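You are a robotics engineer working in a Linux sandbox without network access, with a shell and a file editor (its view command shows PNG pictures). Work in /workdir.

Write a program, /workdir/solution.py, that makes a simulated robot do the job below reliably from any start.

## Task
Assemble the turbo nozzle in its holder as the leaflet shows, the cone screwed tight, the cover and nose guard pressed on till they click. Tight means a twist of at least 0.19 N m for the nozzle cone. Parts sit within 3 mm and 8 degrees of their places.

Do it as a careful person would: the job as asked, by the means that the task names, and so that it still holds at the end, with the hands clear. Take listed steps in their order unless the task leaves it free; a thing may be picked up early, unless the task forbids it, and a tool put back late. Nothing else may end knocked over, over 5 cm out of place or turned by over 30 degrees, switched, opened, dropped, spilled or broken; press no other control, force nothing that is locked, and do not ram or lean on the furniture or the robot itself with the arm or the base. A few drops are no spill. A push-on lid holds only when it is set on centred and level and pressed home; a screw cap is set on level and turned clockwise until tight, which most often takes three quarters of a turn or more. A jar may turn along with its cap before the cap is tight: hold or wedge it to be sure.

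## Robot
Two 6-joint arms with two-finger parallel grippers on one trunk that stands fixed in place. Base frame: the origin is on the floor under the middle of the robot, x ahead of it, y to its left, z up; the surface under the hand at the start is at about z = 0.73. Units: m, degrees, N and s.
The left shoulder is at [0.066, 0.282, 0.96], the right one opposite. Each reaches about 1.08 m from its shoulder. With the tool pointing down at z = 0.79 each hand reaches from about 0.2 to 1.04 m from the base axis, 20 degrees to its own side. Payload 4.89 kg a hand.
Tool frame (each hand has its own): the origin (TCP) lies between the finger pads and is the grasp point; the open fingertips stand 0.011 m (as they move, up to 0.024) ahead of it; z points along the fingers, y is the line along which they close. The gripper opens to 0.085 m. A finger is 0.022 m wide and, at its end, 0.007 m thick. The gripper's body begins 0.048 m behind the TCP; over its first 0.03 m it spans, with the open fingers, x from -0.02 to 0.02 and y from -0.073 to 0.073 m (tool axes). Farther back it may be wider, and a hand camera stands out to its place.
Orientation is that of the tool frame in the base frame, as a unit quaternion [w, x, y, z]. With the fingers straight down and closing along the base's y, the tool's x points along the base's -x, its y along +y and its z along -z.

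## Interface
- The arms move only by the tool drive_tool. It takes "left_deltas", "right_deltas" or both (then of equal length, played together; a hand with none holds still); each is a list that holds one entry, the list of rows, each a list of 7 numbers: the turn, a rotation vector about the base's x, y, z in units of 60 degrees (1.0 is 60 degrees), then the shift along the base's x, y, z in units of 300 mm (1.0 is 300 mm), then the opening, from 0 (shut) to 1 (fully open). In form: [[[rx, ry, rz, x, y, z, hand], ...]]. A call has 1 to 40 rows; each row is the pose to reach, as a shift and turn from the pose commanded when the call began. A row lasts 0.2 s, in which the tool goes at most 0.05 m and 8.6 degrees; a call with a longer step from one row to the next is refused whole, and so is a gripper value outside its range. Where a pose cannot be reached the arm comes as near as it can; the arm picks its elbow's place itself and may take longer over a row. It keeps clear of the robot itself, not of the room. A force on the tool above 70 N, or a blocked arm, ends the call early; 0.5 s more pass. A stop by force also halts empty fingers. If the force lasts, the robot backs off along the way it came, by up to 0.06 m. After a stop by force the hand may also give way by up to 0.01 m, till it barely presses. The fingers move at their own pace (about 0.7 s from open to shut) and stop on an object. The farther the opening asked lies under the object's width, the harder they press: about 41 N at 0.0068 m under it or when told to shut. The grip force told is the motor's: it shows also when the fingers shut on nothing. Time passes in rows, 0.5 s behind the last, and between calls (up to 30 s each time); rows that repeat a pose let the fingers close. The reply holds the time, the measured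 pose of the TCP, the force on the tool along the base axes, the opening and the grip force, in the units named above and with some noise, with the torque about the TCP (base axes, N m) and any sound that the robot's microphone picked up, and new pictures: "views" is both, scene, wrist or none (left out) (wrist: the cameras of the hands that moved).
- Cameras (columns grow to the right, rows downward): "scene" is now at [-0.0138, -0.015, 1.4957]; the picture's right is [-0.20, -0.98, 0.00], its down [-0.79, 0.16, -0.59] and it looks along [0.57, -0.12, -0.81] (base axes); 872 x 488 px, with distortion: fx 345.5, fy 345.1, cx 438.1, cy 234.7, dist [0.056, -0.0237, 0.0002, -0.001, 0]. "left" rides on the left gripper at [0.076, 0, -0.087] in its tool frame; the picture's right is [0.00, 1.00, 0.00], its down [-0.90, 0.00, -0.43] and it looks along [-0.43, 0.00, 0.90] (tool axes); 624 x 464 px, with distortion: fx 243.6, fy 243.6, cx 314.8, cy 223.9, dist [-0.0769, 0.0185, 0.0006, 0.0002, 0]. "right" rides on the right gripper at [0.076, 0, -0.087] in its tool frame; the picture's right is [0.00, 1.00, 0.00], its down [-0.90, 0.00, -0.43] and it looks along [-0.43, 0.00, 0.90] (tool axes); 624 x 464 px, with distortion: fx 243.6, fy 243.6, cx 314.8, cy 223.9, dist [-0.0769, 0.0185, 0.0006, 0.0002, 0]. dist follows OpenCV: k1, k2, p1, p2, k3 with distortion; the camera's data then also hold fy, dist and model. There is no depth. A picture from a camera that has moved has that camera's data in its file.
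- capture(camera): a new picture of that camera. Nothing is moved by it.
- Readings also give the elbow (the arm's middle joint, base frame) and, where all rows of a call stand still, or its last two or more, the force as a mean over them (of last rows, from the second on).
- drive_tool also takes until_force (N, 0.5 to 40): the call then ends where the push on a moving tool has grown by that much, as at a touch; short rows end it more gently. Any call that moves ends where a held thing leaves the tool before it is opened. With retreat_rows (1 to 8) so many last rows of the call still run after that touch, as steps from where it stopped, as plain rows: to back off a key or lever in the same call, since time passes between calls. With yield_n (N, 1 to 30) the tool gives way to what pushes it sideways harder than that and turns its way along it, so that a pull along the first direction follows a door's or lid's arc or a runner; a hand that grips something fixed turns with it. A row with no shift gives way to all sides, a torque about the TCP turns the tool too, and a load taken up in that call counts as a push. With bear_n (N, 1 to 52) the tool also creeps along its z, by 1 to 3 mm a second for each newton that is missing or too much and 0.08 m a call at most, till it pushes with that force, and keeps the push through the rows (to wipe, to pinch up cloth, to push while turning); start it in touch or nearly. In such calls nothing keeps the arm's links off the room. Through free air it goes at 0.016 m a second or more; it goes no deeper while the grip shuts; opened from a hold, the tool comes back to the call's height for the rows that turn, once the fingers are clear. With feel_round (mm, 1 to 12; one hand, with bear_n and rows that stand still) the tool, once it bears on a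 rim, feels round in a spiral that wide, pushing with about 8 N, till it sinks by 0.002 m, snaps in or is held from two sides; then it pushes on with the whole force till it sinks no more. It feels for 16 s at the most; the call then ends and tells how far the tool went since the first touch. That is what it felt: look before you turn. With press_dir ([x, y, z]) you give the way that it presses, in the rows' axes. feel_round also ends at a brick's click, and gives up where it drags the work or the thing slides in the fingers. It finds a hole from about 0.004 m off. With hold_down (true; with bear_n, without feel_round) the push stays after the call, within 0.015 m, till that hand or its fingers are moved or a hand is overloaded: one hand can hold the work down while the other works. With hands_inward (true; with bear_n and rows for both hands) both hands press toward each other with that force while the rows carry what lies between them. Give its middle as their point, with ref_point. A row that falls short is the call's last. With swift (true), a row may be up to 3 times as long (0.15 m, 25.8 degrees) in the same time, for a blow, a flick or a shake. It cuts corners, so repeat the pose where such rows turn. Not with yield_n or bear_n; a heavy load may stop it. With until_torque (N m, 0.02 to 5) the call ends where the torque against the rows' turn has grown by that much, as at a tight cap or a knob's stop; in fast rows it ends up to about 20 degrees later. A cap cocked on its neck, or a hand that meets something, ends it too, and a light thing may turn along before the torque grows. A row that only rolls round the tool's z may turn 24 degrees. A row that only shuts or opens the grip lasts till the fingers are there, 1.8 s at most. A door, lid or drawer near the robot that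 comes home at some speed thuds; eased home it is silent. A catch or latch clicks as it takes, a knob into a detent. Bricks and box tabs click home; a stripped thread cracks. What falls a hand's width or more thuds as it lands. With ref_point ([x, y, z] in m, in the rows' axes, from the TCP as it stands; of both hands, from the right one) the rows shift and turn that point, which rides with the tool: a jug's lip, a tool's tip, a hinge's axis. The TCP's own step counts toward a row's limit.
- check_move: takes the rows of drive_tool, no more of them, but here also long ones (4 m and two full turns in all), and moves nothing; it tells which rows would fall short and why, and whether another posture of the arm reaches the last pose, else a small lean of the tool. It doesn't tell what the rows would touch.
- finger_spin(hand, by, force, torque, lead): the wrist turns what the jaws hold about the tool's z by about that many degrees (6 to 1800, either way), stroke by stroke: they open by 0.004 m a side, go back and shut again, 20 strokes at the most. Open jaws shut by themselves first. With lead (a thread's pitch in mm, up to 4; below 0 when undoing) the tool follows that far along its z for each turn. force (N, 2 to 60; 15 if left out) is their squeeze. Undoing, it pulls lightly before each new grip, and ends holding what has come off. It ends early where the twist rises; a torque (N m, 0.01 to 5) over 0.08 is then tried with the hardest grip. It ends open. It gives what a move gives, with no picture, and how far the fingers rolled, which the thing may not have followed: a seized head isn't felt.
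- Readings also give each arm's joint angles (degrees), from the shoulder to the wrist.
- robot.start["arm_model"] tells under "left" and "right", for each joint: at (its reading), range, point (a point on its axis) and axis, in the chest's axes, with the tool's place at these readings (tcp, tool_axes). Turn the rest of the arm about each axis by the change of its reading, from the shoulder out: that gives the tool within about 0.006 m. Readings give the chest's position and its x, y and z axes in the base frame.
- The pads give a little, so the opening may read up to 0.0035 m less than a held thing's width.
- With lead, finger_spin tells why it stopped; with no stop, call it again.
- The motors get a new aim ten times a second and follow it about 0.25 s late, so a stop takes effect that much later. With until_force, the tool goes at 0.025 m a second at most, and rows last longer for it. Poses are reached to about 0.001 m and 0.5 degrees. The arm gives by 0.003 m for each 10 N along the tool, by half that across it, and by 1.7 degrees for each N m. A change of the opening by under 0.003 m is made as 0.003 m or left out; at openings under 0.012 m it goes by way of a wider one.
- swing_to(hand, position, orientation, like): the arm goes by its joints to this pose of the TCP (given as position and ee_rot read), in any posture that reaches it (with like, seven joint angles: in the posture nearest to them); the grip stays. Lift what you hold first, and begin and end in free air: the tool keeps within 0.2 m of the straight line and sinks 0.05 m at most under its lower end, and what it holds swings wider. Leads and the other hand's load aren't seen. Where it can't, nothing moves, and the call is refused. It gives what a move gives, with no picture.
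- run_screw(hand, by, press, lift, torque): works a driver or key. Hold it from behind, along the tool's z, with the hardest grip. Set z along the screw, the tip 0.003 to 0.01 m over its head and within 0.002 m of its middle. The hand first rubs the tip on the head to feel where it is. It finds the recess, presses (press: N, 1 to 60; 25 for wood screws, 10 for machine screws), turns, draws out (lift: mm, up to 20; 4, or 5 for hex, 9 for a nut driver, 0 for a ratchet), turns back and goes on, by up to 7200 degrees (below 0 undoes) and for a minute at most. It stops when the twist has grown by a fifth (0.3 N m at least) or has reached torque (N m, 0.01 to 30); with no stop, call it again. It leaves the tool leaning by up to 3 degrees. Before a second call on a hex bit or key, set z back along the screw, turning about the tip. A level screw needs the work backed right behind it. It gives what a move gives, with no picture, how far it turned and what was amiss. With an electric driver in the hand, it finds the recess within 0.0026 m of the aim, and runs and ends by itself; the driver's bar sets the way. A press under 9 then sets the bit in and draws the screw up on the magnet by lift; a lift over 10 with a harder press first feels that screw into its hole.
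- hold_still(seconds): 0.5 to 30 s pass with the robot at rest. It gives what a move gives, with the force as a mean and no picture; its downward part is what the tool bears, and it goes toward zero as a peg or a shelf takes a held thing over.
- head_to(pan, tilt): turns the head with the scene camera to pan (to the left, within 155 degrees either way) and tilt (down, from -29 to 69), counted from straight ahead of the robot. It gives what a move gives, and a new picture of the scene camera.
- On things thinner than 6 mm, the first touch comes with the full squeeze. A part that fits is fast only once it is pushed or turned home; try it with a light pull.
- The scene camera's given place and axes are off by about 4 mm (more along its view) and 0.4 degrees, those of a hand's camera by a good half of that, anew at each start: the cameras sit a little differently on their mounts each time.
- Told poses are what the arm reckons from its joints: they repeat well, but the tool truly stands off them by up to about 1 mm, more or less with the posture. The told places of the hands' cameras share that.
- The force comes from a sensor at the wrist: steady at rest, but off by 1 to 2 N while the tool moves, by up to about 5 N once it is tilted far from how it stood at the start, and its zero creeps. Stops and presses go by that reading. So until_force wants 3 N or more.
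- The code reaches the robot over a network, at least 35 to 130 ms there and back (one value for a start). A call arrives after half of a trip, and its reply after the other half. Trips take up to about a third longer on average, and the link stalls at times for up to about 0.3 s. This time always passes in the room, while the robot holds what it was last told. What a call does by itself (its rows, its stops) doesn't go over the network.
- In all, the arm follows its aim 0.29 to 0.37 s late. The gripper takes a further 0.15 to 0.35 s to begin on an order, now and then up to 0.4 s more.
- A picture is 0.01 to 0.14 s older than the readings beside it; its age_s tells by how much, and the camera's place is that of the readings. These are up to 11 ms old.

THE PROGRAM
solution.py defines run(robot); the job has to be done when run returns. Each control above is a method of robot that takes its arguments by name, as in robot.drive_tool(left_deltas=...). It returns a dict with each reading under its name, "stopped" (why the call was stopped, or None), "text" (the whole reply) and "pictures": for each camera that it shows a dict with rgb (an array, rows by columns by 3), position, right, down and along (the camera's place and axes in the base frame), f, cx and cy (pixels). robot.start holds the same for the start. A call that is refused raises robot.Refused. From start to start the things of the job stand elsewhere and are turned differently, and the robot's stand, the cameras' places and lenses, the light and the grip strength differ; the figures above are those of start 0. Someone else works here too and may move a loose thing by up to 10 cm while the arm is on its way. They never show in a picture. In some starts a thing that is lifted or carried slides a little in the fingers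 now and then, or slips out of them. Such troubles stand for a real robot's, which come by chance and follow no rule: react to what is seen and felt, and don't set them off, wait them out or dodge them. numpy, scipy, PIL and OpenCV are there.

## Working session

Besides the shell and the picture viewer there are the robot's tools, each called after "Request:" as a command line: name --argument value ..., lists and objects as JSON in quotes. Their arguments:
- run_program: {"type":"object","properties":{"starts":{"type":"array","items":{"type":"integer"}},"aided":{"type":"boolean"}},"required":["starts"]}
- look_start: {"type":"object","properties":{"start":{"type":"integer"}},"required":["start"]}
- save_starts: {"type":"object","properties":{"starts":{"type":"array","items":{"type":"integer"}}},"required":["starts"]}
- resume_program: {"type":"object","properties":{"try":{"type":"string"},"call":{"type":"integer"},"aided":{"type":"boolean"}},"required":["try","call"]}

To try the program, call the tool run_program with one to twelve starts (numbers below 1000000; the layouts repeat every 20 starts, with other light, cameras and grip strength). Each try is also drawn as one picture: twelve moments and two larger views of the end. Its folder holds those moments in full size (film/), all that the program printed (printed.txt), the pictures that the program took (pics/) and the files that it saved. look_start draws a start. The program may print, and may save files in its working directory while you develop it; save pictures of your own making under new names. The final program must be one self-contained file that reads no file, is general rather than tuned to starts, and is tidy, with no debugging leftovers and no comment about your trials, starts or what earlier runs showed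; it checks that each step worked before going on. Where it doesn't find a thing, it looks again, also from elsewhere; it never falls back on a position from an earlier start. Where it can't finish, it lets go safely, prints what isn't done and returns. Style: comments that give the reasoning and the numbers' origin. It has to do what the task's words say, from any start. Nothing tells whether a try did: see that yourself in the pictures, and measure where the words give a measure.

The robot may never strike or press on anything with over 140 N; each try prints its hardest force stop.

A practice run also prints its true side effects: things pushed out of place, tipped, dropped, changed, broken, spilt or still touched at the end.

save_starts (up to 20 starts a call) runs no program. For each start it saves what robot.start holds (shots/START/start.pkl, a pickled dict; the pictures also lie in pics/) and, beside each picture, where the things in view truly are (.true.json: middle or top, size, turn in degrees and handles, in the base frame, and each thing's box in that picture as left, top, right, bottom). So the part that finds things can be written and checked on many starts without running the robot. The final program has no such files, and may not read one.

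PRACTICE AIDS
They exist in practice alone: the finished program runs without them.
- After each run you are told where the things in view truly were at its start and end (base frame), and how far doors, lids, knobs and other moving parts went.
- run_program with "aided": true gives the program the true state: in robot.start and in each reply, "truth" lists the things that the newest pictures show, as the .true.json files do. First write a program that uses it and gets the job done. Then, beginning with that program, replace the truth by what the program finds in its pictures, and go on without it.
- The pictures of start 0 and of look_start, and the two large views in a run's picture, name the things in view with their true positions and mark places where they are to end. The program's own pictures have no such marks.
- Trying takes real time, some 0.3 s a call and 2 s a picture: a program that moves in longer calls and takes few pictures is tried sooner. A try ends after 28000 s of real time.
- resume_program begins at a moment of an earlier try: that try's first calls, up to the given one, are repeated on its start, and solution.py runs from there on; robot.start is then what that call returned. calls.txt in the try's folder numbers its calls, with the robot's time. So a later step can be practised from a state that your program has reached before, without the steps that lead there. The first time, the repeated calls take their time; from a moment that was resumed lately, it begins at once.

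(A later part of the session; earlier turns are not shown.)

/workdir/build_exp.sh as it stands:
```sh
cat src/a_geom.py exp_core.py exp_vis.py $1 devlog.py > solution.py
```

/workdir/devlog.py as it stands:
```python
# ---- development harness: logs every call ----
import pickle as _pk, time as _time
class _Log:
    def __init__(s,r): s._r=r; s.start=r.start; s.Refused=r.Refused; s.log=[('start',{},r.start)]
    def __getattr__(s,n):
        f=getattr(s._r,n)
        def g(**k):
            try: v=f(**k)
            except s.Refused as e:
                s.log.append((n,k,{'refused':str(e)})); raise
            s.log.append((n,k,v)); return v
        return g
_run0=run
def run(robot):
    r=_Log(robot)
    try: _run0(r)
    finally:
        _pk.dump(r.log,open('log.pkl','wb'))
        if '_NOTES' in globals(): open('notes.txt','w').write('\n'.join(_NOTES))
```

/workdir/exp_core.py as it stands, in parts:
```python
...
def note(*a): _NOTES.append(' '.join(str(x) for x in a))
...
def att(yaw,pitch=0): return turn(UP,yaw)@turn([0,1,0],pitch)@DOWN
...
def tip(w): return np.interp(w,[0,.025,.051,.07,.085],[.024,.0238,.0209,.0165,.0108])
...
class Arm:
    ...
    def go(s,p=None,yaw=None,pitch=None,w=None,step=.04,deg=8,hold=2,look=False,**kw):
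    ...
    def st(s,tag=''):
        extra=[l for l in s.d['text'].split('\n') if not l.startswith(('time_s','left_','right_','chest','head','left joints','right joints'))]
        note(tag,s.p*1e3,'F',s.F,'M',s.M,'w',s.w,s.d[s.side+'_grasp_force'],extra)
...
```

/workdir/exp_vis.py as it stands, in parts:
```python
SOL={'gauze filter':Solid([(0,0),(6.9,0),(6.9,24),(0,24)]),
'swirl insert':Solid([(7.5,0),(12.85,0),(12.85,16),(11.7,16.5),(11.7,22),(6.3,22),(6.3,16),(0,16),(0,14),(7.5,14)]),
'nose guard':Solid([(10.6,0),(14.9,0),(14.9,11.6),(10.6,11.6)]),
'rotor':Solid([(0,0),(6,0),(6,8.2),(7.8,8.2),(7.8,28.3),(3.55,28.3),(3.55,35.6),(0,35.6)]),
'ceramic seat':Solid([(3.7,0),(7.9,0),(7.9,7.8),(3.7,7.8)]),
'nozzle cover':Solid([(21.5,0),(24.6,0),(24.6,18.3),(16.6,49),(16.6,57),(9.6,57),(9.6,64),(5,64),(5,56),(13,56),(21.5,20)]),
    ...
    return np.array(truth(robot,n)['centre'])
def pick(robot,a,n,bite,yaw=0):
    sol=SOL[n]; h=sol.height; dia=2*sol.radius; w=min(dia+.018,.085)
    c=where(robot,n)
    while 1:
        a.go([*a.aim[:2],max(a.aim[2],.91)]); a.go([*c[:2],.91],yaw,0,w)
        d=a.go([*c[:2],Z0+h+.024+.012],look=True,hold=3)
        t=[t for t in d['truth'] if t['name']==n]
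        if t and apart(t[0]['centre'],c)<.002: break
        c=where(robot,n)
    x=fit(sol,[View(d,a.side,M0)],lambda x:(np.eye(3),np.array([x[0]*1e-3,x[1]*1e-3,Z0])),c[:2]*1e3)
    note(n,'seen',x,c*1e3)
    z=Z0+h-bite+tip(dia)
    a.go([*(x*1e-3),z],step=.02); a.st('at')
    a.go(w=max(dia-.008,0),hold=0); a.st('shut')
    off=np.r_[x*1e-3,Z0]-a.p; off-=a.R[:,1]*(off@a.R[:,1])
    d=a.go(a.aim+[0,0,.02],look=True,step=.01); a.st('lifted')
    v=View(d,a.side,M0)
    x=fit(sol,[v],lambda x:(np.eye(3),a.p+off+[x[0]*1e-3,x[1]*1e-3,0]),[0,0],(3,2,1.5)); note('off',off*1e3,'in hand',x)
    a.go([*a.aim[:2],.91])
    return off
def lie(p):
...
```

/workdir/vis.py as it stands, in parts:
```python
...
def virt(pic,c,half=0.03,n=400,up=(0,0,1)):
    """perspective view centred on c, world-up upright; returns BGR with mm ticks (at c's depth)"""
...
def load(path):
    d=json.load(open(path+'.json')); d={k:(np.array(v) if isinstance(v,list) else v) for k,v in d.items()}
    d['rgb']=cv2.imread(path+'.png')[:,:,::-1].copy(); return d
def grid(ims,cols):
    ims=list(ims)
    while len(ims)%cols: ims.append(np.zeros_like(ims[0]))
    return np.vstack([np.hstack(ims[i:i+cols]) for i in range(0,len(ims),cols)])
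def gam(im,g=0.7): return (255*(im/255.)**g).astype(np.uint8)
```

```bash
cd /workdir && R=$(ls -d runs/* | tail -1); tail -1 $R/calls.txt; cat $R/notes.txt | cut -c1-200 | sed 's/  */ /g'
```

```text
205 390.0 s drive_tool
nozzle cover [ 633.25 -226.73 144.34]
at [ 645.6 -234.9 763.6] F [-0.4 1.4 1.3] M [-0.09 0.01 -0.1 ] w 0.0697 0.0 []
shut [ 645.5 -235. 763.9] F [-0.5 1.2 1.4] M [-0.09 0.01 -0.12] w 0.0403 1.5 []
up [ 645.9 -234.9 853.4] F [-0.7 1.5 0.5] M [-0.14 -0.06 -0.12] w 0.0403 1.0 []
over [ 449.4 -199.6 751.2] F [-0.4 -0.4 -0.2] M [ 0.03 -0.08 -0.13] w 0.0403 1.9 []
touch [ 449.6 -199.6 749.5] F [-0.3 -0.7 0.8] M [ 0.03 -0.04 -0.19] w 0.0403 1.1 ["stopped in row 5 (right hand): the force on the tool changed by as much as was asked; the commanded pose now lies o
[ 0.45 -0.2 0.75] [{'name': 'nozzle cover', 'centre': [0.425, -0.2, 0.769], 'size': [0.05, 0.05, 0.065], 'yaw': -6.0, 'tilt': 10, 'foot_top_z': [0.732, 0.806]}]
[{'name': 'nozzle cover', 'centre': [0.432, -0.2, 0.762], 'size': [0.05, 0.05, 0.065], 'yaw': -6.0, 'tilt': 0, 'foot_top_z': [0.73, 0.795]}]
nozzle cover seen [ 430.82 -199.83] [ 432. -200. 762.]
at [ 430.3 -200. 760.7] F [-0.1 0.4 0.6] M [-0.06 -0.03 0.01] w 0.0672 0.0 []
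shut [ 430.2 -200.1 761.1] F [-0.2 -0.1 1.8] M [-0.07 0.02 0. ] w 0.0417 1.8 []
lifted [ 430. -200.2 780.4] F [-0.3 0.7 -0.5] M [-0.11 -0.06 -0.02] w 0.0417 1.4 []
off [ 0.62 0. -31.7 ] in hand [-0.89 0.13]
over [603.3 -69.8 862.5] F [-0.3 0.3 0.4] M [-0.05 -0.07 0. ] w 0.0412 0.0 []
touch [603.7 -70.1 807. ] F [ 0.3 0.6 -0.2] M [-0.1 -0.05 0.01] w 0.0417 1.8 ["stopped in row 30 (right hand): the force on the tool changed by as much as was asked; the commanded pose now lies on 
foot 45.90000000000005 [{'name': 'nozzle cover', 'centre': [0.451, -0.135, 0.021], 'size': [0.05, 0.05, 0.065], 'yaw': 20.0, 'tilt': 101, 'foot_top_z': [-0.017, 0.06]}]
press [603.7 -70.1 807.1] F [-0.3 0.7 2.8] M [-0.1 -0.06 0.01] w 0.0417 1.5 []
press [603.7 -70.1 806.9] F [-0.1 0.4 3. ] M [-0.08 -0.03 0.02] w 0.0417 1.8 []
press [603.7 -70.1 806.7] F [-0.6 0.6 5.5] M [-0.14 -0.05 0.01] w 0.0417 2.1 []
press [603.8 -70. 806.7] F [-1.5 0. 8. ] M [-0.15 -0.03 0.01] w 0.0417 1.5 []
press [603.8 -70.1 806.5] F [-2. 0.1 10. ] M [-0.23 -0.04 -0.01] w 0.042 3.2 []
press [603.9 -70.3 806.4] F [-2.3 -0.5 11.7] M [-0.22 -0.04 0.01] w 0.042 3.1 []
press [604. -69.8 801.2] F [0.3 0.4 3.4] M [-0.11 -0.04 0. ] w 0.042 2.8 []
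press [603.3 -69.9 800.5] F [-0.3 0.2 3. ] M [-0.09 -0.05 -0.01] w 0.042 2.4 []
press [603.4 -69.9 799.1] F [0. 0.5 3.1] M [-0.11 -0.02 0. ] w 0.042 2.9 []
press [603.4 -69.9 798.7] F [0. 0.2 3.3] M [-0.04 -0.02 0.01] w 0.042 3.2 []
press [603.3 -70. 797.2] F [0.1 0.5 2.8] M [-0.07 -0.02 0. ] w 0.042 2.6 []
press [603.3 -70.1 796. ] F [0.1 0.3 3.1] M [-0.06 0. 0.01] w 0.042 2.9 []
press [603.3 -70.1 795.6] F [0.3 0.1 3.1] M [-0.06 0.01 0.01] w 0.042 3.0 []
press [603.4 -70.1 794. ] F [-0.1 0.4 3. ] M [-0.08 -0.01 0.02] w 0.042 2.7 []
foot 32.90000000000004
open [603.2 -70. 793.2] F [0. 0.2 0.5] M [-0.07 -0.01 0. ] w 0.0647 0.1 []
[{'name': 'nozzle cover', 'centre': [0.451, -0.135, 0.021], 'size': [0.05, 0.05, 0.065], 'yaw': 20.0, 'tilt': 101, 'foot_top_z': [-0.017, 0.06]}]
nose guard seen [402.44 29.13] [403. 29. 736.]
at [402.3 29.3 755.9] F [0.1 0.6 0.7] M [-0.09 0. -0.03] w 0.0479 0.1 []
shut [402.3 29.3 756. ] F [0.1 0.4 0.6] M [-0.08 0. -0.02] w 0.03 40.5 []
lifted [402.3 29.1 776.3] F [0. 0.2 0.2] M [-0.06 -0.01 -0.03] w 0.03 40.6 []
off [ 0.14 0. -26.6 ] in hand [-0.17 0.17]
over [603.8 -69.8 867.3] F [0.1 0.5 0.2] M [-0.07 -0.02 -0.03] w 0.03 40.2 []
touch [604.2 -69.9 851.9] F [-0.2 0.3 1. ] M [-0.08 -0.01 -0.04] w 0.03 40.3 ["stopped in row 11 (right hand): the force on the tool changed by as much as was asked; the commanded pose now lies on t
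foot 95.89999999999999 [{'name': 'nose guard', 'centre': [0.605, -0.07, 0.833], 'size': [0.03, 0.03, 0.013], 'yaw': -116.0, 'tilt': 0, 'foot_top_z': [0.826, 0.839]}]
press [604.2 -69.8 851.9] F [0. 0.7 2.7] M [-0.07 0.03 -0.03] w 0.03 40.5 []
press [604.2 -69.8 851.9] F [-0.6 0.3 4.9] M [-0.04 0.05 -0.03] w 0.03 41.1 []
press [604.3 -69.8 851.9] F [-0.9 -0.2 7.4] M [-0.05 0.06 -0.02] w 0.03 40.5 []
press [604.4 -69.8 851.9] F [-1.4 -0.3 9.6] M [-0.08 0.08 -0.03] w 0.03 41.2 []
press [604.4 -69.7 851.9] F [-2. -0.5 11.9] M [-0.09 0.09 -0.02] w 0.03 40.3 []
press [604.5 -69.7 851.9] F [-2.5 -0.8 13.8] M [-0.09 0.1 -0.02] w 0.03 40.9 []
press [604.3 -69.6 851.8] F [-1.5 -1.2 15.6] M [-0.13 0.11 -0.02] w 0.03 40.6 []
press [604.6 -69.5 851.8] F [-3. -1.3 18.3] M [-0.13 0.12 -0.02] w 0.03 40.1 []
press [604.5 -69.5 851.8] F [-2. -2. 20.2] M [-0.13 0.12 -0.02] w 0.03 40.4 []
press [604.5 -69.6 851.8] F [-1.2 -0.3 21.8] M [-0.16 0.09 -0.02] w 0.03 40.4 []
press [604.6 -69.4 851.8] F [-2.7 -2.2 24.2] M [-0.14 0.08 -0.03] w 0.03 40.4 []
press [604.7 -69.5 851.7] F [-3. -0.4 26.2] M [-0.13 0.11 -0.03] w 0.03 40.6 []
press [605.1 -69.1 851.6] F [-3.5 -0.4 28.2] M [-0.13 0.01 -0.03] w 0.03 40.5 []
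press [605.3 -69.1 851.5] F [-4. -0.8 30.3] M [-0.17 0.05 -0.03] w 0.03 39.9 []
foot 95.50000000000003
open [605.8 -69.5 851.5] F [-0.1 0.4 0.4] M [-0.06 -0.04 -0.02] w 0.0448 0.2 []
[{'name': 'nose guard', 'centre': [0.606, -0.07, 0.833], 'size': [0.03, 0.03, 0.013], 'yaw': -116.0, 'tilt': 0, 'foot_top_z': [0.826, 0.839]}]
```

```bash
cd /workdir && python3 -c "
from vis import *
L=pickle.load(open('runs/012_start0/log.pkl','rb'))
P=[d['pictures']['right']['rgb'][::-1,::-1,::-1][30:360,130:490] for n,k,d in L if 'right' in d.get('pictures',{})]
cv2.imwrite('v/a.png',grid([gam(p) for p in P[0:10]],5))
for n,k,d in L[:28]:
    print(n,d['time_s'],d.get('right_position'),d.get('right_opening'),d.get('right_grasp_force'),[ (t['centre'],t['tilt']) for t in d.get('truth',[]) if t['name']=='nozzle cover'],[l for l in d['text'].split('\n') if not l.startswith(('time_s','left','right','chest','head','stopped'))])
"
```

```text
start 264.1 [0.6046, -0.0703, 0.8661] 0.0605 0.1 [([0.634, -0.228, 0.752], 102)] []
drive_tool 268.5 [0.6046, -0.0699, 0.9061] 0.0605 0.0 [([0.634, -0.228, 0.752], 102)] []Traceback (most recent call last):
  File "<string>", line 7, in <module>
    print(n,d['time_s'],d.get('right_position'),d.get('right_opening'),d.get('right_grasp_force'),[ (t['centre'],t['tilt']) for t in d.get('truth',[]) if t['name']=='nozzle cover'],[l for l in d['text'].split('\n') if not l.startswith(('time_s','left','right','chest','head','stopped'))])
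            ~^^^^^^^^^^
KeyError: 'time_s'
```

View /workdir/v/a.png

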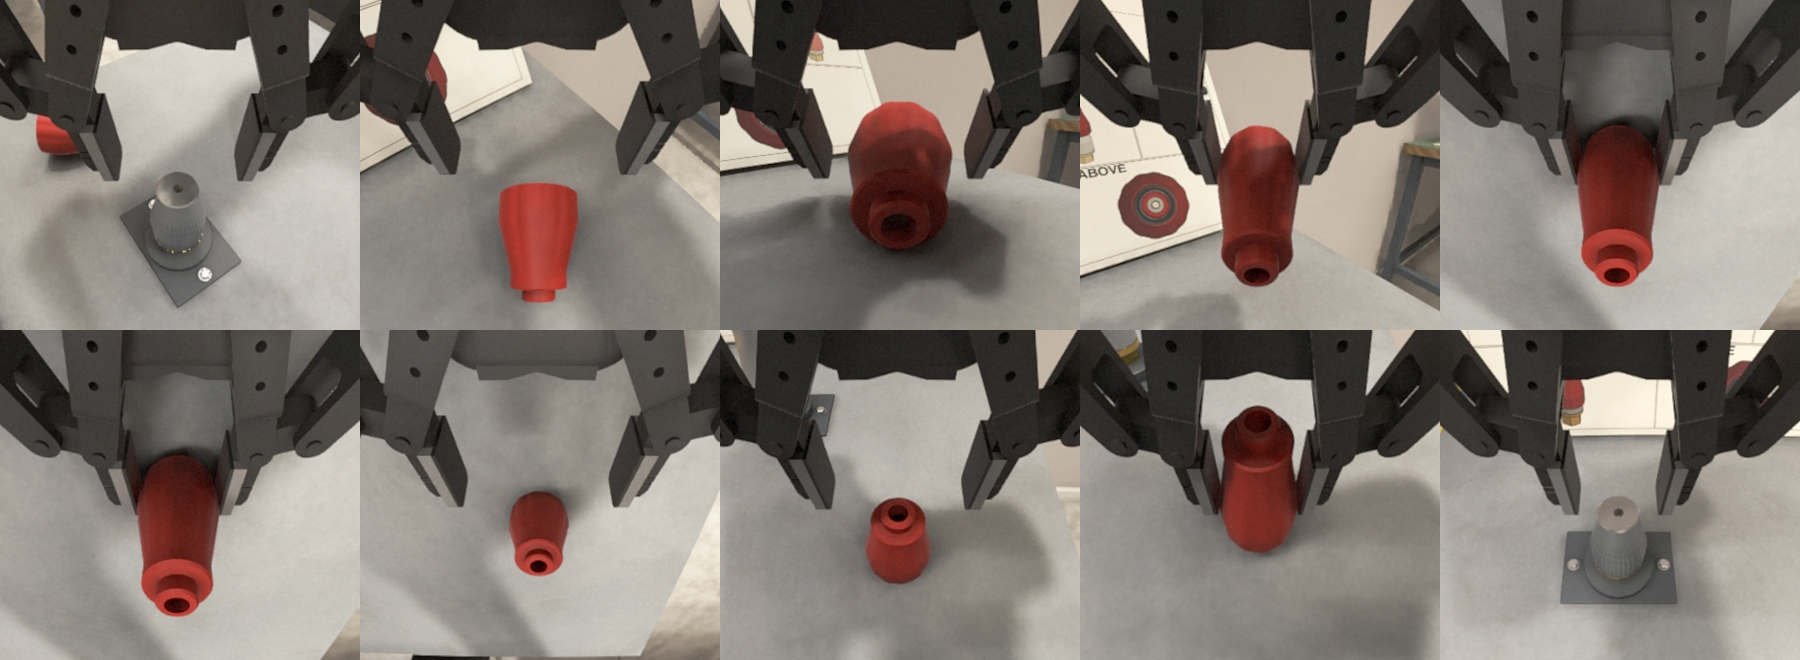

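```bash
cd /workdir && python3 -c "
from vis import *
L=pickle.load(open('runs/012_start0/log.pkl','rb'))
for i,(n,k,d) in enumerate(L[:28]):
    if i>13: print(134+i,n,d.get('time_s'),d.get('right_position'),d.get('right_opening'),d.get('right_grasp_force'),[ (t['centre'],t['tilt']) for t in d.get('truth',[]) if t['name']=='nozzle cover'],[l for l in d['text'].split('\n') if not l.startswith(('time_s','left','right','chest','head','stopped'))])
"
cat > e7.py <<'EOF'
def run(robot):
    a=Arm(robot,'right'); a.grip=a.w/.085
    c=np.array([.4310,-.1998])
    for zt,ws in((.058,[22,19,17,15,13,10,6,0]),(.046,[36,33,30,27,24,20,15,10,0]),(.008,[50,46,42,38,34,30,26,22,15,0])):
        a.go([*c,.85],w=ws[0]*1e-3+.012)
        a.go([*c,Z0+zt+tip(ws[0]*1e-3)],step=.02)
        for w in ws:
            a.go(w=w*1e-3,hold=0,look=w in(ws[3],0)); note(zt,w,a.w,a.d['right_grasp_force'],a.F)
        a.go(w=ws[0]*1e-3+.012,hold=0,look=True); note([t for t in a.d['truth'] if t['name']=='nozzle cover'])
EOF
sh build_exp.sh e7.py
```

```text
148 drive_tool 294.0 [0.5022, -0.1997, 0.8081] 0.0739 0.1 [([0.432, -0.2, 0.762], 0)] []
149 drive_tool 296.8 [0.4394, -0.2007, 0.9102] 0.0739 0.0 [([0.432, -0.2, 0.762], 0)] []
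150 capture None None None None [([0.432, -0.2, 0.762], 0)] ['taken']
151 drive_tool 298.4 [0.4395, -0.2007, 0.9101] 0.0739 0.0 [([0.432, -0.2, 0.762], 0)] []
152 drive_tool 299.8 [0.4322, -0.2001, 0.91] 0.0672 0.1 [([0.432, -0.2, 0.762], 0)] []
153 drive_tool 301.8 [0.4315, -0.2, 0.8297] 0.0672 0.1 [([0.432, -0.2, 0.762], 0)] []
154 drive_tool 303.8 [0.4303, -0.2, 0.7607] 0.0672 0.0 [([0.432, -0.2, 0.762], 0)] []
155 drive_tool 305.4 [0.4302, -0.2001, 0.7611] 0.0417 1.8 [([0.432, -0.2, 0.762], 0)] []
156 drive_tool 307.2 [0.43, -0.2002, 0.7804] 0.0417 1.4 [([0.431, -0.2, 0.775], 0)] []
157 drive_tool 309.3 [0.43, -0.1998, 0.9103] 0.0412 0.1 [([0.48, -0.386, 0.738], 29)] ['heard: thud']
158 drive_tool 310.7 [0.4306, -0.1996, 0.8719] 0.0412 0.0 [([0.432, -0.109, 0.037], 153)] ['heard: thud, thud, thud, thud']
159 drive_tool 313.1 [0.6031, -0.0696, 0.8719] 0.0412 0.0 [([0.451, -0.135, 0.021], 101)] ['heard: thud']
160 drive_tool 314.5 [0.6033, -0.0698, 0.8625] 0.0412 0.0 [([0.451, -0.135, 0.021], 101)] []
161 drive_tool 321.4 [0.6037, -0.0701, 0.807] 0.0417 1.8 [([0.451, -0.135, 0.021], 101)] []
```

Request:
resume_program --try "012_start0" --call 153 --aided true

```text
start 0: the program crashed; ended at 348 s after 31 calls; force stops 0; side effects: tn cover is still touched; picture: runs/013_start0/film.png
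truly, at the start (base frame, m): gauze filter middle [0.414, -0.038, 0.742], turned -161.0 degrees; swirl insert middle [0.383, -0.12, 0.741], turned 163.0 degrees; rotor middle [0.672, 0.041, 0.748], turned -49.0 degrees; ceramic seat middle [0.731, -0.209, 0.734], turned 115.0 degrees; nozzle cone middle [0.526, -0.151, 0.749], turned -177.0 degrees; nozzle cover middle [0.634, -0.228, 0.752], turned 144.0 degrees; nose guard middle [0.403, 0.029, 0.736], turned -118.0 degrees; leaflet middle [0.879, 0.42, 0.863], turned -90.0 degrees; yellow tray middle [0.605, 0.26, 0.741], turned -90.0 degrees; nozzle inlet body middle [0.605, -0.07, 0.751], turned -90.0 degrees; light switch rocker middle [0.984, 0.2, 1.193], turned to 7.0 degrees (shut -7.0, open 7.0); new piston middle [0.545, 0.535, 0.752], turned -90.0 degrees; rusty piston middle [0.705, 0.605, 0.752], turned -90.0 degrees; leaflet middle [0.873, -0.112, 0.863], turned -89.0 degrees
truly, at the end (base frame, m): nozzle cone middle [0.605, -0.07, 0.793], turned -3.0 degrees; nozzle cover middle [0.431, -0.2, 0.762], turned -7.0 degrees; nose guard middle [0.403, 0.029, 0.736], turned -118.0 degrees; nozzle inlet body middle [0.605, -0.07, 0.751], turned -93.0 degrees; leaflet middle [0.879, 0.42, 0.863], turned -90.0 degrees; yellow tray middle [0.605, 0.26, 0.741], turned -90.0 degrees; light switch rocker middle [0.984, 0.2, 1.193], turned to 7.0 degrees (shut -7.0, open 7.0); new piston middle [0.545, 0.535, 0.752], turned -90.0 degrees; rusty piston middle [0.705, 0.605, 0.752], turned -90.0 degrees; leaflet middle [0.873, -0.112, 0.863], turned -89.0 degrees
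truly, parts that move: light switch rocker turns from -7 (shut) to 7 (open) degrees: 7 at the start, 7 to 7 on the way, 7 at the end
Traceback (most recent call last):
  File "solution.py", line 247, in run
    try: _run0(r)
         ~~~~~^^^
  File "solution.py", line 230, in run
    a.go(w=w*1e-3,hold=0,look=w in(ws[3],0)); note(zt,w,a.w,a.d['right_grasp_force'],a.F)
    ~~~~^^^^^^^^^^^^^^^^^^^^^^^^^^^^^^^^^^^^
  File "solution.py", line 125, in go
    if d['stopped'] and 'left the tool' in d['stopped']: s.st('DROP'); raise Drop()
                                                                       ^^^^^^^^^^^^
<run_path>.Drop
```

```bash
cd /workdir && R=$(ls -d runs/* | tail -1); cat $R/notes.txt | cut -c1-200 | sed 's/  */ /g'; python3 -c "
from vis import *
L=pickle.load(open('$R/log.pkl','rb'))
P=[d['pictures']['right']['rgb'][::-1,::-1,::-1][30:360,150:470] for n,k,d in L[1:] if 'right' in d.get('pictures',{})]
cv2.imwrite('v/a.png',grid([gam(p) for p in P],5))"
```

```text
0.058 22 0.0221 0.2 [-0.3 0.3 0.4]
0.058 19 0.0193 0.1 [-0.6 0. 0.8]
0.058 17 0.0179 5.0 [-0.5 0.6 0.7]
0.058 15 0.0176 14.3 [-0.9 -0.1 3.3]
0.058 13 0.0179 22.3 [-0.9 0.2 3.2]
0.058 10 0.0185 39.8 [-0.1 1.6 2.6]
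0.058 6 0.0179 40.1 [0.4 1.9 2.1]
0.058 0 0.0179 39.9 [-0.4 1.4 3.2]
[{'name': 'nozzle cover', 'centre': [0.432, -0.199, 0.762], 'size': [0.05, 0.05, 0.065], 'yaw': -6.0, 'tilt': 0, 'foot_top_z': [0.73, 0.795]}]
0.046 36 0.0361 0.2 [-0.2 0.6 0.9]
0.046 33 0.0333 1.5 [-0.3 0.6 1.2]
0.046 30 0.0297 1.7 [-0.2 1.1 1.7]
0.046 27 0.0269 1.3 [-0.3 0.6 1.1]
0.046 24 0.0235 3.4 [-1.1 -0.4 4. ]
0.046 20 0.0207 6.9 [-1.1 -1.2 3.8]
0.046 15 0.0179 14.3 [-1. 0.5 3.6]
0.046 10 0.0176 40.6 [-1.1 0.5 3.8]
0.046 0 0.0176 40.1 [-1. 0.5 4. ]
[{'name': 'nozzle cover', 'centre': [0.431, -0.2, 0.762], 'size': [0.05, 0.05, 0.065], 'yaw': -7.0, 'tilt': 0, 'foot_top_z': [0.73, 0.795]}]
0.008 50 0.0504 0.1 [0. 0.6 0.8]
0.008 46 0.0468 0.6 [0.1 0.6 0.7]
0.008 42 0.0417 1.2 [-0.6 0.5 1.7]
0.008 38 0.0375 2.5 [-0.1 0.4 0.7]
0.008 34 0.0336 3.9 [0. 0.4 0.6]
DROP [ 431.1 -199.7 758.9] F [-0.3 0.3 1.3] M [-0.08 0. 0. ] w 0.0311 5.9 ['stopped in row 1 (right hand): the held thing left the tool; the commanded pose is now the measured one']
```

View /workdir/v/a.png

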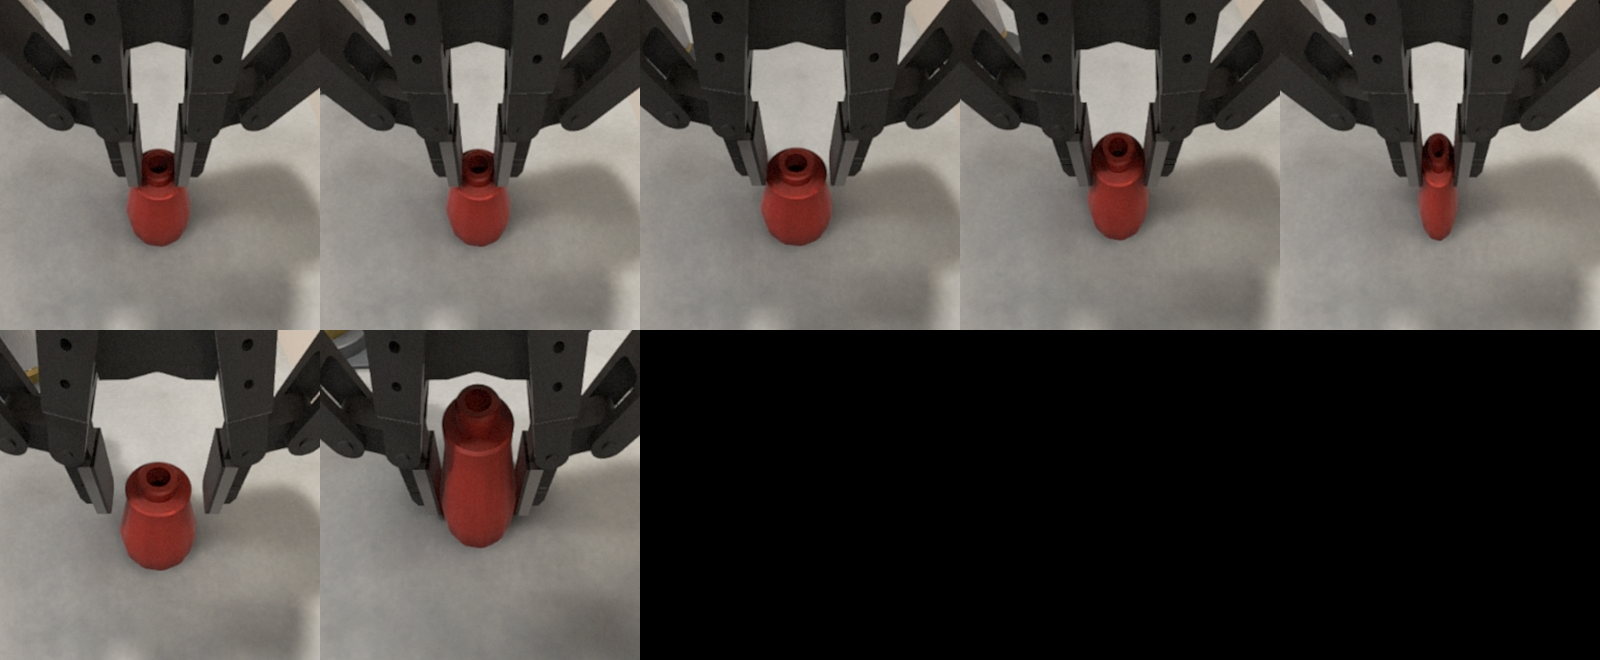

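```bash
cd /workdir && cat > e8.py <<'EOF'
def run(robot):
    a=Arm(robot,'right'); a.grip=a.w/.085
    for n,bite,top,depth,dia in(('nozzle cover',.006,.096,.065,.018),('nose guard',.009,.106,.02,.03)):
        off=pick(robot,a,n,bite,dia=dia)
        p=np.r_[B-[.0002,0],Z0+top+.005]-off
        a.go([*a.aim[:2],p[2]+.005]);a.go([*p[:2],p[2]+.005]); a.go(p,step=.02,look=True); a.st('over')
        a.go(p-[0,0,depth],step=.002,until_force=3,look=True,hold=0); a.st('touch'); foot=a.p[2]+off[2]-Z0
        note('foot',foot*1e3,[t for t in a.d['truth'] if t['name']==n])
        for i in range(14):
            a.go(a.aim-[0,0,.0015],hold=2); a.st('press')
            if a.F[2]>40 or 'click' in a.d['text']: break
        note('foot',(a.p[2]+off[2]-Z0)*1e3)
        a.go(a.p+[0,0,.001]); a.go(w=dia+.015,hold=0); a.st('open'); a.go(a.aim+[0,0,.03],look=True);  note([t for t in a.d['truth'] if t['name']==n])
EOF
python3 - <<'EOF'
s=open('/workdir/exp_vis.py').read()
s=s.replace("def pick(robot,a,n,bite,yaw=0):\n    sol=SOL[n]; h=sol.height; dia=2*sol.radius;","def pick(robot,a,n,bite,yaw=0,dia=None):\n    sol=SOL[n]; h=sol.height; dia=dia or 2*sol.radius;")
s=s.replace("    a.go([*a.aim[:2],.91])\n    return off","    return off")
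open('/workdir/exp_vis.py','w').write(s)
EOF
sh build_exp.sh e8.py
```

```text
(no output)
```

Request:
resume_program --try "012_start0" --call 153 --aided true

```text
start 0: the program ran to its end; ended at 395 s after 56 calls; force stops 0; side effects: none; picture: runs/014_start0/film.png
truly, at the start (base frame, m): gauze filter middle [0.414, -0.038, 0.742], turned -161.0 degrees; swirl insert middle [0.383, -0.12, 0.741], turned 163.0 degrees; rotor middle [0.672, 0.041, 0.748], turned -49.0 degrees; ceramic seat middle [0.731, -0.209, 0.734], turned 115.0 degrees; nozzle cone middle [0.526, -0.151, 0.749], turned -177.0 degrees; nozzle cover middle [0.634, -0.228, 0.752], turned 144.0 degrees; nose guard middle [0.403, 0.029, 0.736], turned -118.0 degrees; leaflet middle [0.879, 0.42, 0.863], turned -90.0 degrees; yellow tray middle [0.605, 0.26, 0.741], turned -90.0 degrees; nozzle inlet body middle [0.605, -0.07, 0.751], turned -90.0 degrees; light switch rocker middle [0.984, 0.2, 1.193], turned to 7.0 degrees (shut -7.0, open 7.0); new piston middle [0.545, 0.535, 0.752], turned -90.0 degrees; rusty piston middle [0.705, 0.605, 0.752], turned -90.0 degrees; leaflet middle [0.873, -0.112, 0.863], turned -89.0 degrees
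truly, at the end (base frame, m): nozzle cone middle [0.605, -0.07, 0.793], turned -1.0 degrees; nozzle cover middle [0.605, -0.07, 0.804], turned -9.0 degrees; nose guard middle [0.605, -0.07, 0.836], turned -118.0 degrees; nozzle inlet body middle [0.605, -0.07, 0.751], turned -92.0 degrees; leaflet middle [0.873, -0.112, 0.863], turned -89.0 degrees; leaflet middle [0.879, 0.42, 0.863], turned -90.0 degrees; yellow tray middle [0.605, 0.26, 0.741], turned -90.0 degrees; light switch rocker middle [0.984, 0.2, 1.193], turned to 7.0 degrees (shut -7.0, open 7.0); new piston middle [0.545, 0.535, 0.752], turned -90.0 degrees; rusty piston middle [0.705, 0.605, 0.752], turned -90.0 degrees
truly, parts that move: light switch rocker turns from -7 (shut) to 7 (open) degrees: 7 at the start, 7 to 7 on the way, 7 at the end
```

```bash
cd /workdir && R=$(ls -d runs/* | tail -1); cat $R/notes.txt | cut -c1-170 | sed 's/  */ /g'; python3 -c "
from vis import *
L=pickle.load(open('$R/log.pkl','rb'))
P=[d['pictures']['right']['rgb'][::-1,::-1,::-1][100:380,170:450] for n,k,d in L[1:] if 'right' in d.get('pictures',{})]
cv2.imwrite('v/a.png',grid([gam(p) for p in P],5))"
```

```text
nozzle cover seen [ 430.7 -199.64] [ 432. -200. 762.]
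at [ 430.7 -199.9 811.5] F [0.3 0.6 0.6] M [-0.08 0.02 -0.01] w 0.0361 0.0 []
shut [ 430.9 -199.9 811.7] F [-0.1 0. 3.4] M [-0.02 0. -0.01] w 0.0165 40.3 []
lifted [ 430.7 -199.9 831.3] F [-0.3 0.6 -0.5] M [-0.1 -0.03 -0.03] w 0.0165 25.4 []
off [ -0.2 0.16 -82.3 ] in hand [0.57 0.1 ]
over [604.7 -70.2 912.6] F [-0.5 0.5 0.3] M [-0.07 -0.08 -0.01] w 0.0179 40.5 []
touch [604.6 -69.8 857.2] F [-0.6 0.5 1.1] M [-0.02 -0.1 -0.01] w 0.0196 41.0 ["stopped in row 31 (right hand): the force on the tool changed by as much as was asked; 
foot 45.49980317203717 [{'name': 'nozzle cover', 'centre': [0.605, -0.07, 0.805], 'size': [0.05, 0.05, 0.065], 'yaw': -10.0, 'tilt': 0, 'foot_top_z': [0.772, 0.837]}]
press [604.3 -70. 857.1] F [-1.1 0.2 2.8] M [-0.08 0.07 0. ] w 0.0196 41.0 []
press [604.4 -69.9 857. ] F [-1.3 0.1 7.1] M [-0.1 0.09 0. ] w 0.0196 40.6 []
press [604.7 -69.8 857. ] F [-1.4 -0.1 9.2] M [-0.08 0.04 0. ] w 0.0196 41.2 []
press [604.9 -69.7 856.9] F [-2.6 -0.8 14. ] M [-0.13 0.1 0. ] w 0.0196 41.1 []
press [605.1 -69.7 856.8] F [-3.5 -1.1 16. ] M [-0.13 0.07 0. ] w 0.0196 40.7 []
press [605.2 -69.8 856.5] F [-4.3 -1.5 20.2] M [-0.15 0.11 0. ] w 0.0196 39.7 []
press [604.9 -69.9 855.8] F [-4.7 -0.3 20.2] M [-0.13 0.11 0.02] w 0.0196 40.8 ['heard: snap']
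press [605.2 -69.6 855.8] F [-5.3 -1.3 24.6] M [-0.18 0.11 0.04] w 0.0196 40.9 []
press [604.8 -69.8 855.7] F [-4.6 -0.8 26.4] M [-0.18 0.05 0.03] w 0.0196 40.7 []
press [605.3 -69.5 855.7] F [-5.4 -1.4 30.9] M [-0.16 0.05 0.05] w 0.0196 40.5 []
press [605.3 -69.5 855.7] F [-5.3 -1.5 32.9] M [-0.14 0.1 0.06] w 0.0196 40.5 []
press [605.4 -69.4 855.7] F [-5.8 -1.4 37. ] M [-0.14 0.09 0.06] w 0.0196 40.2 []
press [605.8 -69.3 855.4] F [-5.7 -1.6 38.4] M [-0.12 0.07 0.05] w 0.0196 41.0 []
press [606.1 -69.3 854.2] F [-5.7 -1.7 38.8] M [-0.16 0.1 0.02] w 0.0196 40.6 []
foot 42.49980317203716
open [606.5 -70.1 855.4] F [0.1 0.4 0.1] M [-0.07 0. -0.03] w 0.0336 0.0 []
[{'name': 'nozzle cover', 'centre': [0.605, -0.07, 0.804], 'size': [0.05, 0.05, 0.065], 'yaw': -9.0, 'tilt': 0, 'foot_top_z': [0.771, 0.836]}]
nose guard seen [402.13 29.19] [403. 29. 736.]
at [402.4 28.7 754.7] F [-0.2 0.5 0.3] M [-0.06 -0.04 -0.03] w 0.0484 0.0 []
shut [402.4 28.7 754.7] F [0.1 0.6 0.3] M [-0.07 0.01 -0.02] w 0.03 40.7 []
lifted [402.6 28.7 774.9] F [-0.1 0.1 0.1] M [-0.02 -0.02 -0.02] w 0.03 39.7 []
off [ -0.27 0.15 -25.3 ] in hand [-0.17 0.19]
over [604.8 -70.8 865.4] F [0.1 0.8 0.1] M [-0.13 -0.02 -0.01] w 0.03 40.1 []
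touch [604.8 -70.3 858.1] F [-0.2 0.7 -0.6] M [-0.06 -0.01 -0.02] w 0.03 40.2 ["stopped in row 7 (right hand): the force on the tool changed by as much as was asked; the
foot 103.39795738598345 [{'name': 'nose guard', 'centre': [0.605, -0.07, 0.84], 'size': [0.03, 0.03, 0.013], 'yaw': -118.0, 'tilt': 0, 'foot_top_z': [0.833, 0.847]}]
press [604.9 -70.3 856.9] F [-0.3 0.5 -0.2] M [-0.05 -0.06 -0.03] w 0.03 40.1 []
press [604.9 -70.4 855.4] F [-0.1 0.6 0.1] M [-0.07 -0.02 -0.02] w 0.03 39.7 []
press [604.9 -70.4 855. ] F [-0.2 0.5 3. ] M [-0.06 0.02 -0.03] w 0.03 40.0 []
press [605.1 -70.3 855. ] F [-0.5 0.2 5.1] M [-0.07 0.01 -0.03] w 0.03 40.2 []
press [605.4 -70.1 854.9] F [-1.3 0.2 9.4] M [-0.08 0.08 -0.02] w 0.03 40.1 []
press [605.1 -69.7 854.8] F [-0.4 -0.2 11.1] M [-0.09 0.05 -0.03] w 0.03 39.8 []
press [605.4 -69.9 854.7] F [-1.9 0.8 15.4] M [-0.09 0.07 -0.03] w 0.03 39.4 []
press [605. -70.1 853.6] F [-2.1 1.3 16.4] M [-0.1 0.09 -0.02] w 0.03 39.4 ['heard: snap']
press [605.4 -69.8 853.6] F [-3.6 -0.8 20.3] M [-0.17 0.15 -0.02] w 0.03 40.0 []
press [605.2 -69.9 853.5] F [-3.4 0.2 23.3] M [-0.14 0.1 0. ] w 0.03 39.9 []
press [605.4 -69.7 853.7] F [-4.8 0. 26.6] M [-0.14 0.13 0.01] w 0.03 39.3 []
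press [605.2 -69.6 853.7] F [-4.3 -0.6 28.5] M [-0.16 0.1 0.01] w 0.03 39.8 []
press [605.4 -69.8 852.5] F [-4.1 -0.8 30.8] M [-0.17 0.05 -0.04] w 0.03 40.3 []
press [605.5 -70. 851.6] F [-4.1 -0.5 31. ] M [-0.21 0.04 -0.03] w 0.03 40.4 []
foot 96.8979573859835
open [605.2 -69.9 852.8] F [0.1 0.5 0.3] M [-0.09 -0.01 0. ] w 0.0448 0.0 []
[{'name': 'nose guard', 'centre': [0.605, -0.07, 0.836], 'size': [0.03, 0.03, 0.013], 'yaw': -118.0, 'tilt': 0, 'foot_top_z': [0.829, 0.842]}]
```

View /workdir/v/a.png

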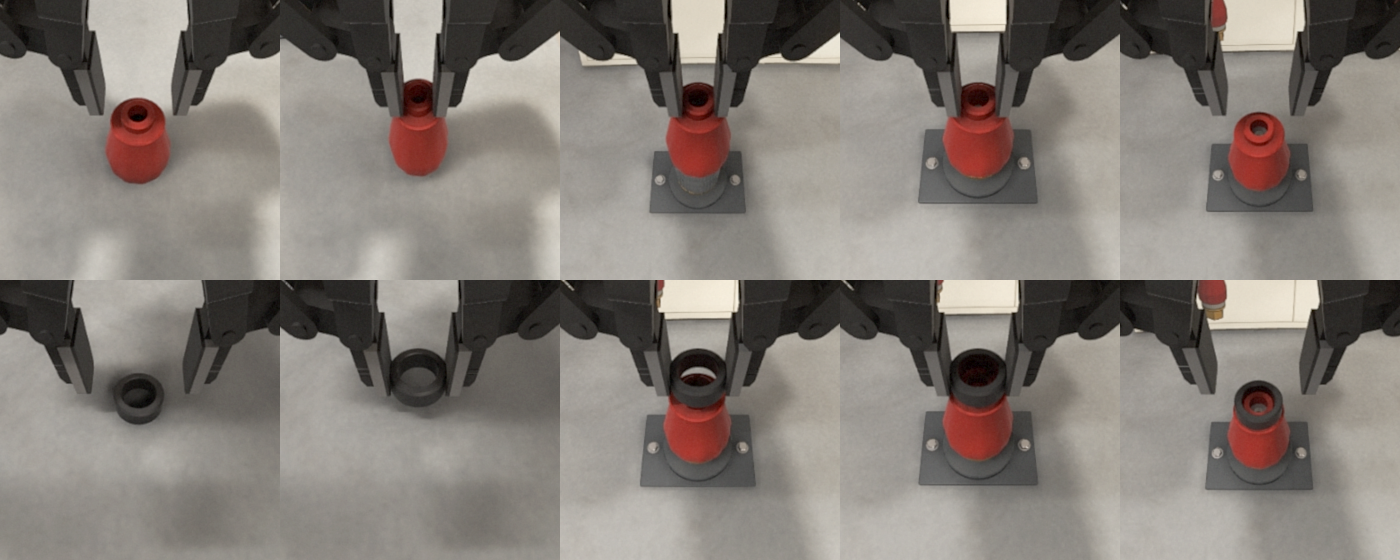

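```bash
cd /workdir && cat > e9.py <<'EOF'
def run(robot):
    a=Arm(robot,'right'); b=Arm(robot,'left')
    b.go([.5,.3,1.0]); 
    R=att(-90,-55); b.go(np.array([.5,.20,.945])-R@MT,-90,-55)
    for n,bite in [('gauze filter',.012),('swirl insert',.013),('ceramic seat',.0065),('nose guard',.009)]:
        try:
            off=pick(robot,a,n,bite); p=a.aim-[0,0,.02]
            a.go([*p[:2],.85]); a.go([.5,-.1,.93]); a.go([.5,.0,.93],90,-90); robot.capture(camera='left')
            note(n,[t for t in a.d['truth'] if t['name']==n],a.p)
            a.go([.5,-.1,.93],0,0); a.go([*p[:2],.85]);a.go(p+[0,0,.01],look=True); a.go(p-[0,0,.003],step=.002,until_force=3,hold=0); note(p,a.p)
            a.go(w=.045,hold=0); a.go([*p[:2],.85])
        except Drop: a.go([.5,-.1,.93],0,0)
    a.go([.5,-.08,.88],90,0,.06); robot.capture(camera='left')
    a.go([.5,-.08,.88],0,0); robot.capture(camera='left')
    a.go(w=.025,hold=0); a.go(yaw=90); robot.capture(camera='left')
EOF
sh build_exp.sh e9.py
```

```text
(no output)
```

Request:
run_program --starts '[0]' --aided true

```text
start 0: the program ran to its end; ended at 157 s after 77 calls; force stops 0; side effects: none; picture: runs/015_start0/film.png
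truly, at the start (base frame, m): gauze filter middle [0.414, -0.038, 0.742], turned -161.0 degrees; swirl insert middle [0.383, -0.12, 0.741], turned 163.0 degrees; rotor middle [0.672, 0.041, 0.748], turned -49.0 degrees; ceramic seat middle [0.731, -0.209, 0.734], turned 115.0 degrees; nozzle cone middle [0.526, -0.151, 0.749], turned -177.0 degrees; nozzle cover middle [0.634, -0.228, 0.752], turned 144.0 degrees; nose guard middle [0.403, 0.029, 0.736], turned -118.0 degrees; leaflet middle [0.879, 0.42, 0.863], turned -90.0 degrees; yellow tray middle [0.605, 0.26, 0.741], turned -90.0 degrees; nozzle inlet body middle [0.605, -0.07, 0.751], turned -90.0 degrees; light switch rocker middle [0.984, 0.2, 1.193], turned to 7.0 degrees (shut -7.0, open 7.0); new piston middle [0.545, 0.535, 0.752], turned -90.0 degrees; rusty piston middle [0.705, 0.605, 0.752], turned -90.0 degrees; leaflet middle [0.873, -0.112, 0.863], turned -89.0 degrees
truly, at the end (base frame, m): gauze filter middle [0.415, -0.038, 0.742], turned 174.0 degrees; swirl insert middle [0.383, -0.12, 0.741], turned 163.0 degrees; rotor middle [0.672, 0.041, 0.748], turned -49.0 degrees; ceramic seat middle [0.731, -0.21, 0.734], turned 112.0 degrees; nozzle cone middle [0.526, -0.151, 0.749], turned -177.0 degrees; nozzle cover middle [0.634, -0.228, 0.752], turned 144.0 degrees; nose guard middle [0.404, 0.029, 0.736], turned -116.0 degrees; nozzle inlet body middle [0.605, -0.07, 0.751], turned -90.0 degrees; yellow tray middle [0.605, 0.26, 0.741], turned -90.0 degrees; leaflet middle [0.873, -0.112, 0.863], turned -89.0 degrees
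truly, parts that move: light switch rocker turns from -7 (shut) to 7 (open) degrees: 7 at the start, 7 to 7 on the way, 7 at the end
```

```bash
cd /workdir && R=$(ls -d runs/* | tail -1); grep -v -e ^at -e ^shut $R/notes.txt | cut -c1-190 | sed 's/  */ /g'; python3 -c "
from vis import *
L=pickle.load(open('$R/log.pkl','rb'))
P=[d['pictures']['left'] for n,k,d in L[1:] if 'left' in d.get('pictures',{})]
print(len(P))
ims=[gam(virt(p,[.5,.03,.93],.022,420)) for p in P[:-3]]
a=grid(ims,4)
b=grid([gam(virt(p,[.5,-.08,.96],.13,560)) for p in P[-3:]],3)
cv2.imwrite('v/a.png',np.vstack([a,b]))"
```

```text
gauze filter seen [413.03 -38.35] [414. -38. 742.]
lifted [412.8 -38. 784.8] F [ 0.1 0.5 -0.4] M [-0.08 0.02 -0.01] w 0.014 27.2 []
off [ 0.23 0.07 -36.1 ] in hand [0.09 0.17]
gauze filter [{'name': 'gauze filter', 'centre': [0.5, 0.024, 0.932], 'size': [0.014, 0.014, 0.025], 'yaw': 179.0, 'tilt': 90, 'foot_top_z': [0.924, 0.94]}] [0.5 0. 0.93]
[ 0.41 -0.04 0.77] [ 0.41 -0.04 0.77]
swirl insert seen [ 382.09 -120.25] [ 383. -120. 741.]
lifted [ 381.6 -120.7 781.8] F [0.2 0.2 0. ] M [-0.01 0.02 -0.03] w 0.026 39.8 []
off [ 0.69 -0.06 -32.7 ] in hand [0.18 0.21]
swirl insert [{'name': 'swirl insert', 'centre': [0.5, 0.022, 0.932], 'size': [0.026, 0.026, 0.023], 'yaw': -178.0, 'tilt': 90, 'foot_top_z': [0.916, 0.948]}] [ 0.5 -0. 0.93]
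[ 0.38 -0.12 0.76] [ 0.38 -0.12 0.76]
ceramic seat seen [ 729.62 -208.99] [ 731. -209. 734.]
lifted [ 730.2 -209.8 774.6] F [-0.1 0.3 -0.3] M [-0.05 -0.02 -0.02] w 0.016 31.0 []
off [ -0.49 -0.1 -24.8 ] in hand [0.09 0.78]
ceramic seat [{'name': 'ceramic seat', 'centre': [0.501, 0.021, 0.931], 'size': [0.016, 0.016, 0.009], 'yaw': 180.0, 'tilt': 90, 'foot_top_z': [0.92, 0.942]}] [ 0.5 -0. 0.93]
[ 0.73 -0.21 0.75] [ 0.73 -0.21 0.75]
nose guard seen [402.44 28.93] [403. 29. 736.]
lifted [402.4 28.5 775.4] F [0.2 0.8 0. ] M [-0.12 0.03 -0.01] w 0.03 40.3 []
off [ -0.36 -0.05 -25.6 ] in hand [-0.4 0.21]
nose guard [{'name': 'nose guard', 'centre': [0.501, 0.02, 0.931], 'size': [0.03, 0.03, 0.013], 'yaw': 0.0, 'tilt': 90, 'foot_top_z': [0.911, 0.951]}] [ 0.5 -0. 0.93]
[0.4 0.03 0.76] [0.4 0.03 0.76]
7
```

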